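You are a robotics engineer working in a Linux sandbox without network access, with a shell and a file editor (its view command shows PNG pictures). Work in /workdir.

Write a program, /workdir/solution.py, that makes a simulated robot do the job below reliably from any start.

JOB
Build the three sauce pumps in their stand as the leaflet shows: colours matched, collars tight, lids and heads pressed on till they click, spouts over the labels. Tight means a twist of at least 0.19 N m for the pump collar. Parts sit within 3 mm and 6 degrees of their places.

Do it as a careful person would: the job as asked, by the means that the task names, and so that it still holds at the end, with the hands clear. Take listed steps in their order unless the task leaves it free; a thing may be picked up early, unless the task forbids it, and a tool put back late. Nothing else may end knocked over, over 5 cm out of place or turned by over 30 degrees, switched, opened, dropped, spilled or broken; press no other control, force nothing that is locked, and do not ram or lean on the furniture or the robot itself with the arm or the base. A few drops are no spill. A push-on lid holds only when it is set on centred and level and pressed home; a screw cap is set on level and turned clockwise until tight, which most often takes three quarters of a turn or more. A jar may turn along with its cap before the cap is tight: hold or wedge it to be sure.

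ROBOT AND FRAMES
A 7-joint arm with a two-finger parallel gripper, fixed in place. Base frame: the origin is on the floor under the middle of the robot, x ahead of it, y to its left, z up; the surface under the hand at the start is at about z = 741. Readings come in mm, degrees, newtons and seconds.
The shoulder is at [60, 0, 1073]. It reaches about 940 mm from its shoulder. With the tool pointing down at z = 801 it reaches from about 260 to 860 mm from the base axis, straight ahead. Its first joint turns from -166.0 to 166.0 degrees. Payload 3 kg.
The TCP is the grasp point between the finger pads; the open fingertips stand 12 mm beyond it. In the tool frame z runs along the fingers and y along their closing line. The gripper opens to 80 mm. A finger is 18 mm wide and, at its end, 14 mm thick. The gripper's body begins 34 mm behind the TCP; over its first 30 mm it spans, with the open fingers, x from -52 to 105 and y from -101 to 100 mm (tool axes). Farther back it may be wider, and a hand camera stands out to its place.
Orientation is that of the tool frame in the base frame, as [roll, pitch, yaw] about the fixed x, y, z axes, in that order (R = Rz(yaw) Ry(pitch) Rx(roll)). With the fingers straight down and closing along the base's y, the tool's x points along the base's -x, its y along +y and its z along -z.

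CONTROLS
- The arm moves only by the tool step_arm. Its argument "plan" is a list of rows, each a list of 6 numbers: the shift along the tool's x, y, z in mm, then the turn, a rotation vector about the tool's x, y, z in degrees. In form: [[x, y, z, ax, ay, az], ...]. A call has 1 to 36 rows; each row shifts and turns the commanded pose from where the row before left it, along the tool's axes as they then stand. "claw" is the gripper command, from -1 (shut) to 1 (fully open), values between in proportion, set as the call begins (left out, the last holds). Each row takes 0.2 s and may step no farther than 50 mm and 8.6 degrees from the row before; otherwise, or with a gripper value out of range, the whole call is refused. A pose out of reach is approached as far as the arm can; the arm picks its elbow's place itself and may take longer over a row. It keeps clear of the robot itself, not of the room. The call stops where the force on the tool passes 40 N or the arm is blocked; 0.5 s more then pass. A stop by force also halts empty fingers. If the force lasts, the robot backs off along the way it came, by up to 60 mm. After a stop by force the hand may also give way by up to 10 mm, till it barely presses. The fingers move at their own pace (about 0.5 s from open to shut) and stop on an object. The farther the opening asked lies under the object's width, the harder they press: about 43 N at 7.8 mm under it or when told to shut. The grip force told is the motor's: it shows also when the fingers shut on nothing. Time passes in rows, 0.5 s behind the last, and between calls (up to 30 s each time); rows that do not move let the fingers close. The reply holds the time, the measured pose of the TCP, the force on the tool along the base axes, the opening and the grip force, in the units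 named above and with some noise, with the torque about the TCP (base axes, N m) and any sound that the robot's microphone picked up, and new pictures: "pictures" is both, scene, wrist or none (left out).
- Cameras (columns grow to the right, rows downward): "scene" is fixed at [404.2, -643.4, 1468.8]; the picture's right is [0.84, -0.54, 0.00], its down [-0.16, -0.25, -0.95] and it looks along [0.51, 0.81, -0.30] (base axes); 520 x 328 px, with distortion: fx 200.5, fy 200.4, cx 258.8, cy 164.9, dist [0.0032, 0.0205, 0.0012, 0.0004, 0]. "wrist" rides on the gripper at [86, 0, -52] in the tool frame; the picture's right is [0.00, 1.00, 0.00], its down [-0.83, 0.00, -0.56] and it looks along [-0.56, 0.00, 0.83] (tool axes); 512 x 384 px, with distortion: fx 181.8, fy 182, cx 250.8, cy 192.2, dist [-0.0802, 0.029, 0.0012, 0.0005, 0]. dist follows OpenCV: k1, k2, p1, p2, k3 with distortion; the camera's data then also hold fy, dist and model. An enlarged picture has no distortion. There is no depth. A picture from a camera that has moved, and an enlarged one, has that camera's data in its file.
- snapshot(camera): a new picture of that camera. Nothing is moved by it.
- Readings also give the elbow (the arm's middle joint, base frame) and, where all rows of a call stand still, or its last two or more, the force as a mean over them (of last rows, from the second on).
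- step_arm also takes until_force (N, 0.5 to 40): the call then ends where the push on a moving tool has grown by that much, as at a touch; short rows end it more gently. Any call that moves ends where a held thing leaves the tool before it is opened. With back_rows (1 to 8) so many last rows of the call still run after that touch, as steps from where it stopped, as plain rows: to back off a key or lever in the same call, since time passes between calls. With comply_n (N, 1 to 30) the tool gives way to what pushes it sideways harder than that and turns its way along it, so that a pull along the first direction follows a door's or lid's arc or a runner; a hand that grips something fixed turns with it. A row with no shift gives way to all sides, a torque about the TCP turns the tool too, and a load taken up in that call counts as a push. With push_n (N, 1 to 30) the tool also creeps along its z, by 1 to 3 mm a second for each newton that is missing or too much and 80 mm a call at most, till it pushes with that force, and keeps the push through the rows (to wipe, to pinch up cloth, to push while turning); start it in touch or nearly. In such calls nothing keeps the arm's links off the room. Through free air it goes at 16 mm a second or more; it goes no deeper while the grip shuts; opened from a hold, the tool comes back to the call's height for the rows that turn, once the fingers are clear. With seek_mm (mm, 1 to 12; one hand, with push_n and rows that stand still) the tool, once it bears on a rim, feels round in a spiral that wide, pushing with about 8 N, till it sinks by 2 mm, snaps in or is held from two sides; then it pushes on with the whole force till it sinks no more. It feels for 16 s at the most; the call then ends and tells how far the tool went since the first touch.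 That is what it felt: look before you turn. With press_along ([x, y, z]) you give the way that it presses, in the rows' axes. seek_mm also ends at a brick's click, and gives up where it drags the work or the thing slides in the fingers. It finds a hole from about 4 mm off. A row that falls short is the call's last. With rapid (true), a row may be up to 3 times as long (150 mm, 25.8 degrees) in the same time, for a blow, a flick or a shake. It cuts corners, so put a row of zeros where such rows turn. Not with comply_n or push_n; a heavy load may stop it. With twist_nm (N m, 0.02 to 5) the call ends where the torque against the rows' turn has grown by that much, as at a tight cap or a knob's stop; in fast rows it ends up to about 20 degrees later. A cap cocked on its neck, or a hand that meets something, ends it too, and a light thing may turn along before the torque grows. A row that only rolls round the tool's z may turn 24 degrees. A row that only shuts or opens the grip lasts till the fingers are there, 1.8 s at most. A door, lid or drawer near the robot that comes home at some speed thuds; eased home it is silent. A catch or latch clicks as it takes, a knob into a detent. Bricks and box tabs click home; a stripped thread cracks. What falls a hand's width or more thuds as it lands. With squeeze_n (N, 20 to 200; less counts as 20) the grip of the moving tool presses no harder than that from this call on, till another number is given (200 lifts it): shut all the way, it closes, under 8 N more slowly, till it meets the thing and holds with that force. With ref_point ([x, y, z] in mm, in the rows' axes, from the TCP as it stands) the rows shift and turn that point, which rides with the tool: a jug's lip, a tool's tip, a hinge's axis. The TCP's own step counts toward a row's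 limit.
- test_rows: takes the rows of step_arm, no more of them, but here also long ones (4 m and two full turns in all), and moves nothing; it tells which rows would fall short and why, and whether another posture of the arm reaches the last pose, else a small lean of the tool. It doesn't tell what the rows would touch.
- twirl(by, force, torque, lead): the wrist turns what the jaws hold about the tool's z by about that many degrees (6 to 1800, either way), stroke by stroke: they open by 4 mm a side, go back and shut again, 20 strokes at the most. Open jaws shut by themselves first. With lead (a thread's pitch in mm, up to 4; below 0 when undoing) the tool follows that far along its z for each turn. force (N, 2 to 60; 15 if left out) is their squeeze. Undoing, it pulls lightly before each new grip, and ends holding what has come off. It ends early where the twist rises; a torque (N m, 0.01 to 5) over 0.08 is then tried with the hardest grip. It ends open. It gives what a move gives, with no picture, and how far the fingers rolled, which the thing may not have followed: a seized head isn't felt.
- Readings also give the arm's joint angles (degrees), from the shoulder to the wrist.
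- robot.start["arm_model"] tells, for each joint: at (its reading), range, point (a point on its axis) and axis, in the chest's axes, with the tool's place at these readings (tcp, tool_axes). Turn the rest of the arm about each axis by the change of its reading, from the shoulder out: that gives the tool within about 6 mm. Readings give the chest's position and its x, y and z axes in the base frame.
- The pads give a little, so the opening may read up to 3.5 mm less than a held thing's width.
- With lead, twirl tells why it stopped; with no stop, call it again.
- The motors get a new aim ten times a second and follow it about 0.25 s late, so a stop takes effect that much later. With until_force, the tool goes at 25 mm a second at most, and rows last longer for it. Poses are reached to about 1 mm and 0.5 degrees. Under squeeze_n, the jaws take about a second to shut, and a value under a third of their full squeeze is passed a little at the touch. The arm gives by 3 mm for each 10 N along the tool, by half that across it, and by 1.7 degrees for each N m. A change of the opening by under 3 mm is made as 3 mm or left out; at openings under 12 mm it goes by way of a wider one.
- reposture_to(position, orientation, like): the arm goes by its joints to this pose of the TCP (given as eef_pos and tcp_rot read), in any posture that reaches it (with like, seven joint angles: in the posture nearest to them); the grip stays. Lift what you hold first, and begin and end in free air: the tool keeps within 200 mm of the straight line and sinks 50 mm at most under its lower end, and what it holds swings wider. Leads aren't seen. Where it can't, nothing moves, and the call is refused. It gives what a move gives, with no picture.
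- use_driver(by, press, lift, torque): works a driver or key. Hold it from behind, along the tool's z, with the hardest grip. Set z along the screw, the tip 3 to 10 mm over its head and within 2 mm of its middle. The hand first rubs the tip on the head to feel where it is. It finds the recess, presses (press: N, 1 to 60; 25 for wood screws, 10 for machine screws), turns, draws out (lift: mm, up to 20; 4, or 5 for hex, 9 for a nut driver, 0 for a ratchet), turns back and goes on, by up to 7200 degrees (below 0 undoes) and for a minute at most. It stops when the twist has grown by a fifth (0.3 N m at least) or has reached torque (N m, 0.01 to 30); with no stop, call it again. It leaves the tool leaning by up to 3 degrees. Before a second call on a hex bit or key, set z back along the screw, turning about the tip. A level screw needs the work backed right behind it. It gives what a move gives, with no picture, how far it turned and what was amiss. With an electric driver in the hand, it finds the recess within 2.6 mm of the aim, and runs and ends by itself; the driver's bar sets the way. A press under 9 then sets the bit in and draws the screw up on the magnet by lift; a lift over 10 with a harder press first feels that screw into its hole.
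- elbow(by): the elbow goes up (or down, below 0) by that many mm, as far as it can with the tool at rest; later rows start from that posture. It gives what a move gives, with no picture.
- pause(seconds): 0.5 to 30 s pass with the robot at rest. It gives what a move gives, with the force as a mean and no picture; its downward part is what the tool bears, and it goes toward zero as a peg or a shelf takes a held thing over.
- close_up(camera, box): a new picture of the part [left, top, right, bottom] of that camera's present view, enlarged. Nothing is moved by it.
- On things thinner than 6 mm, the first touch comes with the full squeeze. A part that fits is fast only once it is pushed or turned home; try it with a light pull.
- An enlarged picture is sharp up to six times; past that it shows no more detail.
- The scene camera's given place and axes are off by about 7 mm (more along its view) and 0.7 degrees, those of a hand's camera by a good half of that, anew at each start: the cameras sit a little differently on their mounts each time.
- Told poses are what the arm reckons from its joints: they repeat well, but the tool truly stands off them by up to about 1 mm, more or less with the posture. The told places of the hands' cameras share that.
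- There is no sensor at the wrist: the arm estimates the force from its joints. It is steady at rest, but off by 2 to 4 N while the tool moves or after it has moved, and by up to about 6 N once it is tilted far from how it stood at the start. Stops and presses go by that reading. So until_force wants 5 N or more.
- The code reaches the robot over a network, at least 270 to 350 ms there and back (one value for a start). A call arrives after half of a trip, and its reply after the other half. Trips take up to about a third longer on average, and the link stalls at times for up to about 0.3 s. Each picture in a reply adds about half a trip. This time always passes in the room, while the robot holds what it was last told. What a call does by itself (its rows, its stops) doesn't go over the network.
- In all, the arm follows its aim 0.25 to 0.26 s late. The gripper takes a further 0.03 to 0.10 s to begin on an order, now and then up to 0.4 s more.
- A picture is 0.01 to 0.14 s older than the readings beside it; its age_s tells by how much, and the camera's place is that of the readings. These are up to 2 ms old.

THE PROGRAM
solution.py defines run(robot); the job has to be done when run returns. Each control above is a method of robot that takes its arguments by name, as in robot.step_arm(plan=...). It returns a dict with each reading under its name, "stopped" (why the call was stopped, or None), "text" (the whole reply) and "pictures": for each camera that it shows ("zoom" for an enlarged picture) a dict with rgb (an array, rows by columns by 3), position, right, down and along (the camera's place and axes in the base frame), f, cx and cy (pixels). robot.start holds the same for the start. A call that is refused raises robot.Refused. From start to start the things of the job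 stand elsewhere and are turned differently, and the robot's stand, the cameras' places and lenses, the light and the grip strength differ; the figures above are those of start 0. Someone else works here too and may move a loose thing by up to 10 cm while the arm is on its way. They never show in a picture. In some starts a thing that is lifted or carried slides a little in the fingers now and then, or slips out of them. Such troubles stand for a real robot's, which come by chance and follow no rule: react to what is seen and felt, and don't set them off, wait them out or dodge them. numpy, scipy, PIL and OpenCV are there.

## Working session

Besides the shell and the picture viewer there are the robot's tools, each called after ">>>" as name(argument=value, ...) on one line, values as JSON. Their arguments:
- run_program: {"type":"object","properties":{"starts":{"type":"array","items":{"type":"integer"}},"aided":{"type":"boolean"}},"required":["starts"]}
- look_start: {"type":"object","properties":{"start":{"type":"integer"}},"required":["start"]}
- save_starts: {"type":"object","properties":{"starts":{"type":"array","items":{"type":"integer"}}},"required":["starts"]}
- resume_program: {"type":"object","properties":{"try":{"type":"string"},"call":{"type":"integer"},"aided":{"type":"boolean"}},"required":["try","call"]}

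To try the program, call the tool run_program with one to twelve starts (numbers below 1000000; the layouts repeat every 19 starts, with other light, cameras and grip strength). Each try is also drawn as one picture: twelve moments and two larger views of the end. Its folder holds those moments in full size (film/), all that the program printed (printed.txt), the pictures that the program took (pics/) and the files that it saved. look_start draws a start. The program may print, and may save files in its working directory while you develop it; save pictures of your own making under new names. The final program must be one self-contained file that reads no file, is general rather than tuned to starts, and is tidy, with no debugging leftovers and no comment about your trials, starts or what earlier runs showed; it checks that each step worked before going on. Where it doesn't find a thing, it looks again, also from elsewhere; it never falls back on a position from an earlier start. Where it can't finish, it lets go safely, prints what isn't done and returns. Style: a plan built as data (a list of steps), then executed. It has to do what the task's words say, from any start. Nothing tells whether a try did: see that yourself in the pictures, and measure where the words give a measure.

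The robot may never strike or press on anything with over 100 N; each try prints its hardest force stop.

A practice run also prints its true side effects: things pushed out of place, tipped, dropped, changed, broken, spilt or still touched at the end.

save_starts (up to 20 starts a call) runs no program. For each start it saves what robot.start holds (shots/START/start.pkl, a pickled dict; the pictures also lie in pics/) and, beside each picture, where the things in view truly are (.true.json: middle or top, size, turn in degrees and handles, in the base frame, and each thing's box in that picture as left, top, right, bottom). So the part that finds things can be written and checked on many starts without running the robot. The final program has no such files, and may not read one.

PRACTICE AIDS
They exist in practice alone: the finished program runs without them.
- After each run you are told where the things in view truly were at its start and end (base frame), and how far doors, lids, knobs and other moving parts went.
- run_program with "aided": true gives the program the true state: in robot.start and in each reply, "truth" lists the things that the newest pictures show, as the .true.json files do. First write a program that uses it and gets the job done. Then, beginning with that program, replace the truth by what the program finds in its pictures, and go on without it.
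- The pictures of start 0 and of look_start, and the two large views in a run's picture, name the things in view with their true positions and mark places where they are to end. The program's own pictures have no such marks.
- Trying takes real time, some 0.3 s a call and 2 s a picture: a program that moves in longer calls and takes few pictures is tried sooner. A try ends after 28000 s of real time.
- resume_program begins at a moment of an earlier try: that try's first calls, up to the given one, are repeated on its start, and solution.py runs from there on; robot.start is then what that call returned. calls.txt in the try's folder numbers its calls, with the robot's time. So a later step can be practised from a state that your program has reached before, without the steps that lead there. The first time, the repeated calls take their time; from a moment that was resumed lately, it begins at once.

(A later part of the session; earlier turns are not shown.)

```bash
cd /workdir; ls; ls dev dev/src; cat dev/src/10_base.py dev/src/20_shapes.py
```

```text
data
dev
grid.py
mont.py
pics
runs
shots
solution.py
start0
v
dev:
e1.py
e2.py
e3.py
e4.py
e5.py
e6.py
e7.py
e8.py
hand.py
lay.py
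lib0.py
meas.py
off.py
par.sh
show.py
src
t1.py
t10.py
t11.py
t12.py
t2.py
t3.py
t4.py
t5.py
t6.py
t7.py
t8.py
t9.py

dev/src:
10_base.py
20_shapes.py
30_view.py
40_search.py
50_arm.py
60_plan.py
"""Builds the three sauce pumps in their stand.

Every part is a turned shape whose outline is fitted to the wrist camera's pictures: on the
table before it is gripped, in the hand before it is put in, and in its seat afterwards.
Lengths are in mm, angles in degrees; a pose is a 4 x 4 matrix in the base frame.
"""
import copy
import itertools
from collections import namedtuple

import cv2
import numpy as np
from scipy.spatial import cKDTree
from scipy.spatial.transform import Rotation

SAUCES = ("tomato", "mustard", "barbecue")
UP = np.array([0.0, 0.0, 1.0])
TABLE_ABOUT = 741.0


# ---------------------------------------------------------------- poses

def pose(shift=(0, 0, 0), turn=(0, 0, 0)):
    """The pose with this origin, turned by this rotation vector."""
    matrix = np.eye(4)
    matrix[:3, :3] = cv2.Rodrigues(np.radians(np.array(turn, float)))[0]
    matrix[:3, 3] = shift
    return matrix


def inverse(matrix):
    return np.linalg.inv(matrix)


def apply(matrix, points):
    return np.asarray(points) @ matrix[:3, :3].T + matrix[:3, 3]


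def turn_of(matrix):
    return Rotation.from_matrix(matrix[:3, :3]).as_rotvec(degrees=True)


def length(vectors):
    return np.linalg.norm(vectors, axis=-1)


def unit(vectors):
    return vectors / np.maximum(length(vectors), 1e-9)[..., None]


def bearing(vector):
    return np.degrees(np.arctan2(vector[1], vector[0]))


def heading(angle):
    return np.array([np.cos(np.radians(angle)), np.sin(np.radians(angle)), 0.0])


def wrap(angle):
    return (angle + 180) % 360 - 180


def tilt_of(matrix):
    return np.degrees(np.arccos(np.clip(matrix[2, 2], -1, 1)))


def raised(matrix, height):
    return pose(height * UP) @ matrix


def turned_about(point, turn):
    return pose(point, turn) @ pose(-np.asarray(point))


def lattice(*axes):
    return np.stack(np.meshgrid(*axes, indexing="ij"), -1).reshape(-1, len(axes)).astype(float)


# ---------------------------------------------------------------- shapes

class Turned:
    """A solid of revolution about z. The outline runs up the outside and down the inside; each
    corner is (radius, height), with a third entry where the paint changes."""

    def __init__(self, outline, at=np.eye(4)):
        self.at = at
        self.corner = np.array([entry[:2] for entry in outline], float)
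        self.side = np.roll(self.corner, -1, 0) - self.corner
        self.normal = unit(self.side[:, ::-1] * [1, -1])
        self.paint = np.array(list(itertools.accumulate(
            (entry[2] if len(entry) > 2 else "" for entry in outline), lambda old, new: new or old)))

    @staticmethod
    def rings(corners, spacing):
        """Points round the given circles, with each one's circle and its outward direction."""
        counts = np.where(corners[:, 0] > 0, np.maximum(12, 2 * np.pi * corners[:, 0] / spacing), 0).astype(int)
        which = np.repeat(np.arange(len(corners)), counts)
        angle = 2 * np.pi * np.arange(len(which)) / counts[which]
        outward = np.stack([np.cos(angle), np.sin(angle), 0 * angle], 1)
        return outward * corners[which, :1] + UP * corners[which, 1:], which, outward

    def surface(self, spacing):
        """Points spread over the faces, with their normals and paints."""
        counts = np.ceil(length(self.side) / spacing).astype(int) * (length(self.side) > 1.9)
        face = np.repeat(np.arange(len(counts)), counts)
        share = np.concatenate([(np.arange(count) + 0.5) / max(count, 1) for count in counts])
        points, which, outward = self.rings(self.corner[face] + share[:, None] * self.side[face], spacing)
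        normal = self.normal[face[which]]
        return points, outward * normal[:, :1] + UP * normal[:, 1:], self.paint[face[which]]

    def edges(self, eye, spacing):
        """Points and tangents of the outline, sharp creases and paint borders as the eye sees them."""
        points, which, outward = self.rings(self.corner, spacing)
        sight = np.stack([((eye - points) * outward).sum(1), eye[2] - points[:, 2]], 1)
        before, after = self.normal[which - 1], self.normal[which]
        facing = ((before * sight).sum(1) > 0).astype(int) + ((after * sight).sum(1) > 0)
        convex = before[:, 0] * after[:, 1] > before[:, 1] * after[:, 0]
        marked = (self.paint[which - 1] != self.paint[which]) | (convex & ((before * after).sum(1) < 0.3))
        painted = self.paint != "plain"
        keep = (((facing == 1) & convex) | ((facing == 2) & marked)) & (painted[which - 1] | painted[which])
        points, tangents = [points[keep]], [np.cross(UP, outward[keep])]
        for start, side, normal in zip(self.corner[painted], self.side[painted], self.normal[painted]):
            reach = normal[0] * length(eye[:2])
            level = normal @ start - normal[1] * eye[2]
            count = int(length(side) / spacing)
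            if count and abs(level) < abs(reach):
                along = start + np.outer((np.arange(count) + 0.5) / count, side)
                for sign in (-1, 1):
                    out = heading(bearing(eye) + sign * np.degrees(np.arccos(level / reach)))
                    points.append(out * along[:, :1] + UP * along[:, 1:])
                    tangents.append(np.tile(unit(out * side[0] + UP * side[1]), (count, 1)))
        return np.concatenate(points), np.concatenate(tangents)

    def hides(self, points, eye):
        """Which of the points lie behind this solid."""
        ray = unit(eye - points)
        across, up = self.normal[:, 0], self.normal[:, 1]
        level = (self.normal * self.corner).sum(1) - up * points[:, 2:]
        slope = -up * ray[:, 2:]
        a = across ** 2 * (ray[:, :2] ** 2).sum(1)[:, None] - slope ** 2
        b = across ** 2 * (ray * points)[:, :2].sum(1)[:, None] - slope * level
        c = across ** 2 * (points[:, :2] ** 2).sum(1)[:, None] - level ** 2
        root = np.sqrt(np.maximum(b * b - a * c, 0))
        hidden = np.zeros(len(points), bool)
        for sign in (-1, 1):
            far = (sign * root - b) / np.where(a == 0, 1e-12, a)
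            x, y, z = (points[:, None, k] + far * ray[:, None, k] for k in range(3))
            radius, height = np.hypot(x, y) - self.corner[:, 0], z - self.corner[:, 1]
            share = (radius * self.side[:, 0] + height * self.side[:, 1]) / (self.side ** 2).sum(1)
            on_face = (np.abs(radius * across + height * up) < 0.01) & (np.abs(share - 0.5) <= 0.5)
            hidden |= (on_face & (far > 0.3) & (far < length(eye - points)[:, None])).any(1)
        return hidden


class Block:
    """A box between two corners; one that is not solid hides nothing."""

    def __init__(self, low, high, paint="plain", at=np.eye(4), solid=True):
        self.at, self.paint, self.solid = at, paint, solid
        self.low, self.high = np.minimum(low, high).astype(float), np.maximum(low, high).astype(float)

    def spans(self, spacing):
        return [np.linspace(a, b, int((b - a) / spacing) + 2) for a, b in zip(self.low, self.high)]

    def surface(self, spacing):
        points, normals = [], []
        for axis, (end, sign) in itertools.product(range(3), ((self.low, -1), (self.high, 1))):
            spans = self.spans(spacing)
            spans[axis] = end[axis:axis + 1]
            points.append(lattice(*spans))
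            normals.append(np.tile(sign * np.eye(3)[axis], (len(points[-1]), 1)))
        points = np.concatenate(points)
        return points, np.concatenate(normals), np.full(len(points), self.paint)

    def edges(self, eye, spacing):
        """The rim of the top face; a plain block has none."""
        points, tangents = [np.zeros((0, 3))], [np.zeros((0, 3))]
        for axis in range(2 * (self.paint != "plain")):
            spans = [span[[0, -1]] for span in self.spans(spacing)[:2]] + [self.high[2:]]
            spans[axis] = self.spans(spacing)[axis][1:-1]
            points.append(lattice(*spans))
            tangents.append(np.tile(np.eye(3)[axis], (len(points[-1]), 1)))
        return np.concatenate(points), np.concatenate(tangents)

    def hides(self, points, eye):
        ray = eye - points + 1e-9
        one, other = (self.low - points) / ray, (self.high - points) / ray
        enter, leave = np.minimum(one, other).max(-1), np.maximum(one, other).min(-1)
        return self.solid & (np.maximum(enter, 0.005) < np.minimum(leave, 1))

    def distance(self, points):
        outside = np.maximum(self.low - points, points - self.high)
        return length(np.maximum(outside, 0)) + np.minimum(outside.max(-1), 0)


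RING_PITCH = 110.0


def solids_of(kind, sauce):
    """The solids of a thing, in a frame at the middle of its foot. Spouts point along -y."""
    if kind == "stand":
        return [Block((-170, -56, 0), (170, 56, 45), solid=False)] + [
            Turned([(43, 46, paint), (42, 47), (40, 47), (39, 46.2), (39, 33.6, "plain"), (43, 33.6)],
                   pose((RING_PITCH * (index - 1), 0, 0))) for index, paint in enumerate(SAUCES)]
    if kind == "rack":
        return [Block((-90, -30, 0), (90, 30, 30), "wood")]
    if kind == "leaflet":
        return [Block((-211, 0, -3), (211, 400, 0), "white", pose(turn=(61, 0, 0)))]
    outline = {
        "jar": [(0, 0, "white"), (35.6, 0), (38, 2.4), (38.2, 46, sauce), (38.2, 81.6, "white"), (38, 94.6),
                (37.6, 95), (36.2, 95), (35.8, 94.6, "plain"), (35.8, 3), (0, 3)],
        "lid": [(38.5, 0, sauce), (40.8, 0), (41.4, 0.7), (41.4, 9.2), (40.8, 9.9), (15.9, 9.9), (15.9, 24.3),
                (15.2, 25), (13.2, 25), (12.5, 24.3, "plain"), (12.5, 6.4, sauce), (38.5, 6.4)],
        "barrel": [(0, 0, "white"), (4.5, 0), (6, 1.5), (6, 53), (11.1, 53), (11.8, 53.7), (11.8, 104), (15.3, 104),
                   (16, 104.6), (16, 112.3), (15.3, 113), (9.5, 113), (8.8, 112.3, "plain"), (8.8, 56), (0, 56)],
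        "plunger": [(0, 0, "blue"), (7.2, 0), (8.2, 1), (8.2, 34), (7.2, 35), (5.9, 35, "steel"), (5.9, 83),
                    (4, 83), (4, 92), (3, 93), (0, 93)],
        "collar": [(17, 0, "black"), (20, 0), (21, 1), (21, 23.8), (19.8, 25), (7.8, 25), (6.7, 23.9, "plain"),
                   (6.7, 21), (17, 21)],
        "head": [(4, 0, sauce), (14, 0), (15, 1), (15, 19), (12, 22), (0, 22, "plain"), (0, 10), (4, 10)],
    }[kind]
    solids = [Turned(outline)]
    if kind == "head":
        solids.append(Turned([(0, 13, sauce), (4.2, 13), (4.1, 50, "plain"), (4, 61), (0, 61)],
                             pose((0, 0, 15), (92.3, 0, 0))))
    return solids


class Thing:
    """Something on the table or in the hand. Its pose is None while it is not known; once it is
    built in, pump names the sauce of its pump."""

    def __init__(self, kind, sauce=None, at=None):
        self.kind, self.sauce, self.pose = kind, sauce, at
        self.pump = None
        self.solids = solids_of(kind, sauce)
        faces = [(solid.at, *solid.surface(6)) for solid in self.solids]
        self.points = np.concatenate([apply(frame, points) for frame, points, _, _ in faces])
        self.normals = np.concatenate([normals @ frame[:3, :3].T for frame, _, normals, _ in faces])
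        self.paints = np.concatenate([paints for *_, paints in faces])
        self.middle = (self.points.min(0) + self.points.max(0)) / 2
        self.radius = length(self.points - self.middle).max() + 3

    def __str__(self):
        return f"{self.sauce} {self.kind}" if self.sauce else self.kind

    def centre(self):
        return apply(self.pose, self.middle)

    def edges(self, eye, spacing):
        points, tangents = [], []
        for solid in self.solids:
            frame = self.pose @ solid.at
            local, along = solid.edges(apply(inverse(frame), eye), spacing)
            points.append(apply(frame, local))
            tangents.append(along @ frame[:3, :3].T)
        return np.concatenate(points), np.concatenate(tangents)

    def hides(self, points, eye):
        hidden = np.zeros(len(points), bool)
        near = length(np.cross(self.centre() - eye, unit(points - eye))) < self.radius
        for solid in self.solids if near.any() else ():
            back = inverse(self.pose @ solid.at)
            hidden[near] |= solid.hides(apply(back, points[near]), apply(back, eye))
        return hidden


def hand_blocks(gap):
    """The hand as boxes in the tool frame; the two fingers come first."""
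    half = gap / 2
    return ([Block((-9.5, side * half, -34), (9.5, side * (half + 15), 12)) for side in (-1, 1)]
            + [Block((-11, side * half, -34), (11, side * (half + 27), -10)) for side in (-1, 1)]
            + [Block((-24, -101, -60), (24, 101, -34)), Block((-33, -104, -110), (33, 104, -55)),
               Block((73, -15, -110), (105, 15, -36)), Block((0, -15, -110), (105, 15, -68)),
               Block((-52, -15, -110), (-24, 15, -30)), Block((-60, -90, -270), (60, 60, -95))])
```

```bash
cd /workdir; cat dev/src/30_view.py dev/src/40_search.py
```

```text
# ---------------------------------------------------------------- pictures

# Ranges of hue, saturation and brightness, with the table top taken as a grey of brightness 1.
PAINTS = {
    "tomato": ((-15, 7), (0.3, 1), (0.35, 9)),
    "mustard": ((37, 65), (0.38, 1), (0.6, 9)),
    "barbecue": ((8, 28), (0.2, 1), (0.15, 1.5)),
    "wood": ((26, 42), (0.3, 0.85), (0.45, 9)),
    "blue": ((190, 270), (0.14, 1), (0.25, 9)),
    "white": ((-90, 270), (0, 0.27), (1.2, 9)),
    "black": ((-90, 270), (0, 0.4), (0, 0.85)),
    "table": ((-90, 270), (0, 0.12), (0.65, 1.3)),
}


class Lens:
    """What all pictures of a run share: the camera's error on its mount and the table's colour."""

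    def __init__(self):
        self.mount, self.grey = np.eye(4), None


class View:
    """A picture of the wrist camera, with the hand as it stood then."""

    def __init__(self, picture, tool, gap, lens):
        self.tool, self.gap, self.lens = tool, gap, lens
        self.told = pose(picture["position"])
        axes = np.array([picture["right"], picture["down"], picture["along"]]).T
        self.told[:3, :3] = Rotation.from_matrix(axes).as_matrix()
        self.focal = np.array([picture["f"], picture.get("fy", picture["f"])])
        self.middle = np.array([picture["cx"], picture["cy"]])
        self.distortion = np.array(picture.get("dist", np.zeros(5)), float)
        self.rgb = np.asarray(picture["rgb"])
        self.size = np.array(self.rgb.shape[1::-1])
        self.smooth = cv2.GaussianBlur(self.rgb.astype(np.float32), (0, 0), 0.8)
        if lens.grey is None:
            colours = self.smooth[:self.size[1] * 3 // 5].reshape(-1, 3)
            top = colours.max(1)
            dull = colours[(colours.min(1) > 0.68 * top) & (top > 45) & (top < 165)]
            lens.grey = np.median(dull if len(dull) else colours, 0)
        hsv = cv2.cvtColor(self.smooth / lens.grey.astype(np.float32), cv2.COLOR_RGB2HSV)
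        hsv[..., 0] = wrap(hsv[..., 0] - 90) + 90
        self.paints = sum(cv2.inRange(hsv, *zip(*ranges)) & (1 << bit) for bit, ranges in enumerate(PAINTS.values()))

    @property
    def camera(self):
        return self.told @ self.lens.mount

    @property
    def eye(self):
        return self.camera[:3, 3]

    def pixels(self, points):
        local = apply(inverse(self.camera), points)
        x, y = (np.clip(local[..., k] / np.maximum(local[..., 2], 1e-3), -9, 9) for k in (0, 1))
        k1, k2, p1, p2, k3 = self.distortion
        r2 = x * x + y * y
        gain = 1 + r2 * (k1 + r2 * (k2 + r2 * k3)) + 2 * (p1 * y + p2 * x)
        return np.stack([x * gain + p2 * r2, y * gain + p1 * r2], -1) * self.focal + self.middle

    def scale(self, point):
        """Pixels for each mm at this point."""
        return self.focal[0] / max(apply(inverse(self.camera), point)[2], 30)

    def shows(self, points, things=()):
        """Which points lie in the picture, hidden neither by the hand nor by these things."""
        seen = (np.abs(self.pixels(points) - (self.size - 1) / 2) < self.size / 2 - 4).all(-1)
        back = inverse(self.tool)
        local, eye = apply(back, points), apply(back, self.eye)
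        for block in hand_blocks(self.gap)[:5]:
            seen &= ~block.hides(local, eye)
        for thing in things:
            seen[seen] = ~thing.hides(points[seen], self.eye)
        return seen

    def painted(self, points, paints):
        """Whether the picture shows these paints at these points."""
        bits = np.array([1 << list(PAINTS).index(paint) for paint in paints], np.uint8)
        pixels = np.clip(np.rint(self.pixels(points)), 0, self.size - 1).astype(int)
        return (self.paints[pixels[..., 1], pixels[..., 0]] & bits) > 0

    def outline(self, thing, others, spacing):
        """The visible edge points of a thing, with their pixels and the normals there."""
        points, tangents = thing.edges(self.eye, spacing / self.scale(thing.centre()))
        seen = self.shows(points, [thing, *others])
        points, pixels = points[seen], self.pixels(points[seen])
        along = unit(self.pixels(points + 0.01 * tangents[seen]) - pixels)
        return points, pixels, along[:, ::-1] * [1, -1]


def sample(image, pixels):
    """The image at a two-dimensional array of pixels."""
    return cv2.remap(image, pixels.astype(np.float32), None, cv2.INTER_LINEAR, borderMode=cv2.BORDER_REPLICATE)


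def crossings(view, pixels, normals, reach):
    """Where edges cross the normal of each pixel: their offsets, and their strengths from 0 to 1."""
    steps = np.arange(-reach - 2.0, reach + 2.5)
    line = pixels[:, None] + steps[:, None] * normals[:, None]
    aside = normals[:, None, ::-1] * [1.5, -1.5]
    colour = sum(sample(view.smooth, line + side * aside) for side in (-1, 0, 1)) / 3
    change = length(colour[:, 2:] - colour[:, :-2])
    left, mid, right = change[:, :-2], change[:, 1:-1], change[:, 2:]
    peak = (mid > left) & (mid >= right)
    offsets = steps[2:-2] + peak * 0.5 * (right - left) / np.maximum(2 * mid - left - right, 1e-6)
    sharp = np.maximum(mid - 5, 0)
    return offsets, peak * sharp / (sharp + 20)


def fit(thing, views, freedom, others=(), reach=4.0, axes=np.eye(3), mount_freedom=(0,) * 6):
    """Moves a thing so that its outline lies on the edges within reach (mm) in the views.

    freedom tells how far it may be off along and about the axes; mount_freedom tells the same
    for the camera on its mount. Returns the share of the outline that lies on edges.
    """
    prior = np.array([*freedom, *mount_freedom], float)
    moved = np.zeros(12)
    for share in (1.0, 0.4, 0.0):
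        centre, lines = thing.centre(), []
        for view in views:
            points, pixels, normals = view.outline(thing, others, 4)
            if len(points) < 8:
                continue
            span = int(np.clip(max(share * reach, 0.7) * view.scale(centre), 3, 40))
            pull = np.stack([((view.pixels(points + 0.01 * axis) - pixels) * normals).sum(1) * 100
                             for axis in np.eye(3)], 1)
            back = -view.camera[:3, :3]
            slopes = np.hstack([pull @ axes, np.radians(np.cross(points - centre, pull)) @ axes,
                                pull @ back, np.radians(np.cross(points - view.eye, pull)) @ back])
            near = max(1.2, 0.35 * view.scale(centre))
            lines.append((slopes * prior, span, near, *crossings(view, pixels, normals, span)))
        if not lines:
            return 0.0
        step = np.zeros(12)
        for narrow in np.linspace(0, 1, 8):
            matrix, push, hits = np.eye(12), -moved, []
            for slopes, span, near, offsets, strengths in lines:
                width = (0.6 * span) ** (1 - narrow) * max(0.9, 0.15 * span) ** narrow
                miss = offsets - (slopes @ step)[:, None]
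                votes = strengths * np.exp(-0.5 * (miss / width) ** 2)
                weights = 0.5 / (votes.sum(1) + 0.15) / width ** 2
                matrix = matrix + slopes.T @ (slopes * (weights * votes.sum(1))[:, None])
                push = push + slopes.T @ (weights * (votes * offsets).sum(1))
                hits.append(np.minimum(1, 4 * strengths * (np.abs(miss) < near)).max(1))
            step = np.linalg.solve(matrix, push)
        moved += step
        step *= prior
        thing.pose = pose(axes @ step[:3]) @ turned_about(centre, axes @ step[3:6]) @ thing.pose
        views[0].lens.mount = views[0].lens.mount @ pose(step[6:9], step[9:])
    hits = np.concatenate(hits)
    return hits.sum() / max(25, len(hits))


# ---------------------------------------------------------------- searching

# The level circles (radius, height) by which an upright thing is spotted.
RIMS = {
    "stand": [(43, 46), (39, 46)], "jar": [(38, 95), (35, 95)], "lid": [(41.4, 8), (12.5, 24)],
    "barrel": [(16, 112), (8.8, 112)], "collar": [(21, 24), (7.3, 25)], "head": [(15, 19)],
}
GRID = 2.0
SURE = 0.45


def roundness(views, grid, rims):
    """How well the pictures show these level circles round each point of a grid."""
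    total, weight = 0.0, 0.05
    for radius, height in rims:
        cells = int(radius / GRID) + 3
        y, x = GRID * np.mgrid[-cells:cells + 1, -cells:cells + 1]
        ring = np.exp(-0.5 * (np.hypot(x, y) - radius) ** 2)
        ring = ring / ring.sum() * np.exp(2j * np.arctan2(y, x))
        points = grid + height * UP
        for view in views:
            steep = unit(view.eye - points[::6, ::6])[..., 2]
            trust = cv2.resize(view.shows(points[::6, ::6]) * (steep > 0.35) * steep ** 2, grid.shape[1::-1])
            flat = sample(view.smooth, view.pixels(points))
            gx, gy = cv2.Sobel(flat, -1, 1, 0), cv2.Sobel(flat, -1, 0, 1)
            xx, xy, yy = ((one * other) @ np.ones(3, np.float32) for one, other in ((gx, gx), (gx, gy), (gy, gy)))
            norm = xx + yy + 50 ** 2
            total = total + trust * (cv2.filter2D((xx - yy) / norm, -1, ring.real)
                                     + cv2.filter2D(2 * xy / norm, -1, ring.imag))
            weight = weight + trust
    return total / weight


def likeness(thing, views, turn, places, budget=64, core=np.inf):
    """How well the colours suit the thing, turned so, at each of these places: its paints on its
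    faces and not just beside them. Only faces within core of the vertical through its place count."""
    points, normals = apply(turn, thing.points), thing.normals @ turn[:3, :3].T
    usable = np.isin(thing.paints, list(PAINTS)) & (normals[:, 2] > -0.3) & (length(points[:, :2]) < core)
    usable &= ((thing.points - thing.middle * UP) * thing.normals).sum(1) > -4
    chosen = np.random.default_rng(0).permutation(np.flatnonzero(usable))[:budget]
    points, normals, paints = points[chosen], normals[chosen], thing.paints[chosen]
    total, weight = np.zeros(len(places)), np.full(len(places), 0.1)
    for view in views if len(chosen) else ():
        centres = places + points.mean(0)
        sight = unit(view.eye - centres)
        seen = view.shows(centres) & (sight[:, 2] > 0.4)
        facing, spots = sight[seen] @ normals.T, places[seen, None] + points
        front, rim = np.clip(facing - 0.1, 0, 1), np.abs(facing) < 0.4
        inside = (front * view.painted(spots, paints)).sum(1) / (front.sum(1) + 1e-6)
        beside = (rim * view.painted(spots + 6 * normals, paints)).sum(1) / (rim.sum(1) + 1e-6)
        trust = sight[seen, 2] ** 2 * np.minimum(1, 10 * front.mean(1))
        total[seen] += trust * (inside - 0.7 * beside)
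        weight[seen] += trust
    return total / weight


def peaks(places, scores, apart, count):
    """The indices of the best places that lie at least so far apart."""
    left, best = np.flatnonzero(scores > 0.1), []
    while len(left) and len(best) < count:
        best.append(left[np.argmax(scores[left])])
        left = left[length((places[left] - places[best[-1]])[:, :2]) >= apart]
    return best


def best_turns(thing, views, rest, places):
    """For each place, the turn about the vertical that suits the colours best, and how well."""
    angles = np.arange(0, 360, min(10, 300 / thing.radius))
    table = np.array([likeness(thing, views, pose(turn=angle * UP) @ rest, places) for angle in angles])
    return angles[table.argmax(0)], table.max(0)


def guesses_by_rim(thing, views, places, round_scores, count):
    """Likely poses of an upright thing, from the roundness at these places and from its colours."""
    order = np.argsort(-round_scores)[:6000]
    order = order[peaks(places[order], round_scores[order], 8, 150)]
    places = places[order]
    core = RIMS[thing.kind][0][0] + 1
    scores = round_scores[order] * (0.4 + likeness(thing, views, np.eye(4), places, core=core))
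    places = places[peaks(places, scores, 12, count)]
    angles = best_turns(thing, views, np.eye(4), places)[0] if len(thing.solids) > 1 else 0 * places[:, 0]
    return [pose(place, angle * UP) for place, angle in zip(places, angles)]


def guesses_by_paint(thing, views, places, rest, core, count):
    """Likely poses of a thing that rests in this way, from its colours alone."""
    for budget, keep in ((8, 3000), (48, 400)):
        places = places[np.argsort(-likeness(thing, views, rest, places, budget, core))[:keep]]
    angles, scores = best_turns(thing, views, rest, places)
    return [pose(places[index], angles[index] * UP) @ rest for index in peaks(places, scores, 12, count)]


def coloured(thing, views, others):
    """How fully, from 0 to 1, a thing shows each of its paints in the view that shows that paint best."""
    points, normals = apply(thing.pose, thing.points), thing.normals @ thing.pose[:3, :3].T
    shares = {paint: 0.0 for paint in PAINTS if paint in thing.paints}
    for view in views:
        seen = np.isin(thing.paints, list(shares)) & ((unit(view.eye - points) * normals).sum(1) > 0.2)
        seen[seen] = view.shows(points[seen], [thing, *others])
        hits = view.painted(points[seen], thing.paints[seen])
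        for paint in shares:
            own = hits[thing.paints[seen] == paint]
            shares[paint] = max(shares[paint], (own.sum() + 0.4) / (len(own) + 2))
    return min(1.0, min(shares.values()) / {"jar": 0.55, "plunger": 0.3}.get(thing.kind, 0.9))


def match(thing, views, freedom, others, reach=6.0, axes=np.eye(3)):
    """Fits a thing to the nearest views and tells, from 0 to 1, how well it suits them."""
    centre = thing.centre()
    ends = apply(thing.pose, thing.middle * [[1, 1, 0], [1, 1, 1], [1, 1, 2]])
    near = sorted((view for view in views if view.shows(ends).any()), key=lambda view: length(view.eye - centre))
    return fit(thing, near[:3], freedom, others, reach, axes) * coloured(thing, near[:5], others)


def free_on_table(thing):
    """How far a thing that rests on the table may be off, along and about the base axes."""
    spins = len(thing.solids) > 1 or isinstance(thing.solids[0], Block) or 30 < tilt_of(thing.pose) < 170
    leans = 2.0 * (thing.kind in ("plunger", "barrel"))
    return 5, 5, 0, leans, leans, 8 * spins


class Scene:
    """What is known of the table and the things on it."""

    def __init__(self):
        self.stand, self.leaflet = Thing("stand"), Thing("leaflet")
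        self.racks = [Thing("rack"), Thing("rack")]
        self.parts = [Thing(kind, sauce if kind in ("jar", "lid", "head") else None)
                      for kind in ("jar", "lid", "barrel", "plunger", "collar", "head") for sauce in SAUCES]
        self.table = None
        self.top = None

    def others(self, *left_out):
        things = [self.stand, self.leaflet, *self.racks, *self.parts]
        return [thing for thing in things if thing.pose is not None and thing not in left_out]

    def grid(self, centre, half_sizes, step=GRID):
        """Points on the table round a centre, in rows along the stand."""
        x, y = np.meshgrid(*(np.arange(-half, half + step, step) for half in half_sizes))
        yaw = 0 if self.stand.pose is None else bearing(self.stand.pose[:, 0])
        return apply(pose((*centre[:2], self.table), yaw * UP), np.dstack([x, y, 0 * x]))

    def whole_table(self):
        corners = apply(inverse(self.stand.pose), np.c_[self.top, np.zeros(len(self.top))])
        low, high = corners.min(0), corners.max(0)
        return self.grid(apply(self.stand.pose, (low + high) / 2), (high - low)[:2] / 2 + 40)

    def on_table(self, points, margin=0.0):
        sides = unit(np.roll(self.top, -1, 0) - self.top)[:, ::-1] * [-1, 1]
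        return (points[..., :2] @ sides.T - (self.top * sides).sum(1)).min(-1) > margin

    def find_stand(self, view):
        """Looks for the stand's middle ring in one view, at any height near the table's usual one."""
        self.table, self.stand.pose, found = TABLE_ABOUT, None, []
        grid = self.grid(view.tool[:3, 3], (380, 380))
        for rise in np.arange(-24, 25, 8):
            scores = roundness([view], grid + rise * UP, RIMS["stand"]).ravel()
            for guess in guesses_by_rim(self.stand, [view], (grid + rise * UP).reshape(-1, 3), scores, 2):
                self.stand.pose = guess
                quality = match(self.stand, [view], (8, 8, 8, 0, 0, 3), ())
                rings = apply(self.stand.pose, lattice([-RING_PITCH, 0, RING_PITCH], [0], [47]))
                found.append((quality * view.shows(rings).mean(), self.stand.pose))
        quality, best = max(found, key=lambda entry: entry[0], default=(0, None))
        self.stand.pose = best if quality > SURE else None
        return quality > SURE

    def find_table_top(self, views):
        """Takes the table top as the hull of the grey patch on which the stand is."""
        grid = self.grid(self.stand.centre(), (800, 600), 8)
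        grey = sum(view.shows(grid) * (view.painted(grid[..., None, :], ["table"])[..., 0] - 0.6) for view in views)
        grey = cv2.morphologyEx(np.uint8(grey > 0), cv2.MORPH_OPEN, np.ones((3, 3)))
        _, labels, stats, _ = cv2.connectedComponentsWithStats(grey)
        beside = np.unique(labels[(length(grid - self.stand.centre()) < 270) & (grey > 0)])
        patch = np.isin(labels, beside[stats[beside, cv2.CC_STAT_AREA] > 40])
        self.top = cv2.convexHull(np.float32(grid[patch if patch.any() else labels == 0][:, :2]))[:, 0]

    def find_leaflet(self, views):
        """Looks near the stand for the white board's foot and sides."""
        board = self.leaflet.solids[0]
        foot, sides = np.linspace(-200, 200, 16), np.linspace(10, 120, 5)
        inner = apply(board.at, np.vstack([lattice(foot, [7], [0]), lattice([-203, 203], sides, [0])]))
        outer = np.vstack([lattice(foot, [-8], [0]), apply(board.at, lattice([-221, 221], sides, [0]))])
        places = self.grid(self.stand.centre(), (300, 400), 8).reshape(-1, 3)
        places = places[length(places[:, :2]) > length(self.stand.centre()[:2])]
        edge = sum(view.painted(places[:, None] + lattice([-12, 12], [-12, 12], [0]), ["white"]).std(1)
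                   * view.shows(places) for view in views)
        places, found = places[np.argsort(-edge)[:600]], []
        for angle in bearing(self.stand.centre()) - 90 + np.arange(-60, 61, 2):
            inside, outside = (places[:, None] + apply(pose(turn=angle * UP), points) for points in (inner, outer))
            scores = sum(view.shows(places) * (1.0 * view.painted(inside, ["white"])
                                               - view.painted(outside, ["white"])).mean(1) for view in views)
            found.append((scores.max(), pose(places[scores.argmax()], angle * UP)))
        self.leaflet.pose = max(found, key=lambda entry: entry[0])[1]
        if fit(self.leaflet, views, (8, 8, 0, 0, 0, 2), reach=10) < 0.4:
            self.leaflet.pose = None

    def guesses(self, thing, views, grid, rims, count):
        """Poses worth trying for a thing that stands upright somewhere on the grid."""
        free = self.on_table(grid, -15) & self.vacant(thing, grid)
        if thing.kind in RIMS:
            guesses = guesses_by_rim(thing, views, grid[free], rims[free], count)
        else:
            guesses = guesses_by_paint(thing, views, grid[::2, ::2][free[::2, ::2]], np.eye(4), 28, count)
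        if thing.kind in ("plunger", "barrel"):
            guesses += [hole for hole in self.holes() if length(grid - hole[:3, 3]).min() < 10]
        return guesses

    def holes(self):
        return [rack.pose @ pose((x, 0, 5.5)) for rack in self.racks if rack.pose is not None for x in (-60, 0, 60)]

    def vacant(self, thing, places):
        """Which of the places have no other thing on them; a place in a rack's hole is a little raised."""
        sunk = places[..., 2].min() > self.table + 3
        points = self.cloud(self.others(thing, *(self.racks if sunk else ())), self.stand.centre(), 2000)
        tree = cKDTree(points[:, :2])
        room = 5 if thing.kind in ("barrel", "plunger") else 14
        return tree.query(places[..., :2], distance_upper_bound=room)[0] > room

    @staticmethod
    def cloud(things, centre, radius):
        """The surface points of these things within a radius."""
        points = [apply(thing.pose, thing.points) for thing in things
                  if length(thing.centre() - centre) < radius + thing.radius]
        points = np.concatenate(points + [np.zeros((0, 3))])
        return points[length(points - centre) < radius]

    def rate(self, thing, views, guesses):
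        """Fits the thing from each guess; returns (quality, pose), best first."""
        trial, others, rated = copy.copy(thing), self.others(thing), []
        for trial.pose in guesses:
            rated.append((match(trial, views, free_on_table(trial), others, 16 if thing.kind == "rack" else 6), trial.pose))
        return sorted(rated, key=lambda entry: -entry[0])

    def find(self, things, views, grid):
        """Looks on the grid for these things, standing upright; returns those that it found."""
        found, rims, rated = [], {}, {}
        for thing in things:
            if thing.kind in RIMS and thing.kind not in rims:
                rims[thing.kind] = roundness(views, grid, RIMS[thing.kind])
            if str(thing) not in rated or thing.kind == "rack":
                count = 3 + 4 * sum(str(other) == str(thing) for other in things)
                rated[str(thing)] = self.rate(thing, views, self.guesses(thing, views, grid, rims.get(thing.kind), count))
            quality, best = next((entry for entry in rated[str(thing)] if self.vacant(thing, entry[1][:3, 3])),
                                 (0, None))
            thing.quality = quality  #DBG
            thing.rated = rated[str(thing)]  #DBG
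            if quality > SURE:
                thing.pose = best
                found.append(thing)
        return found
```

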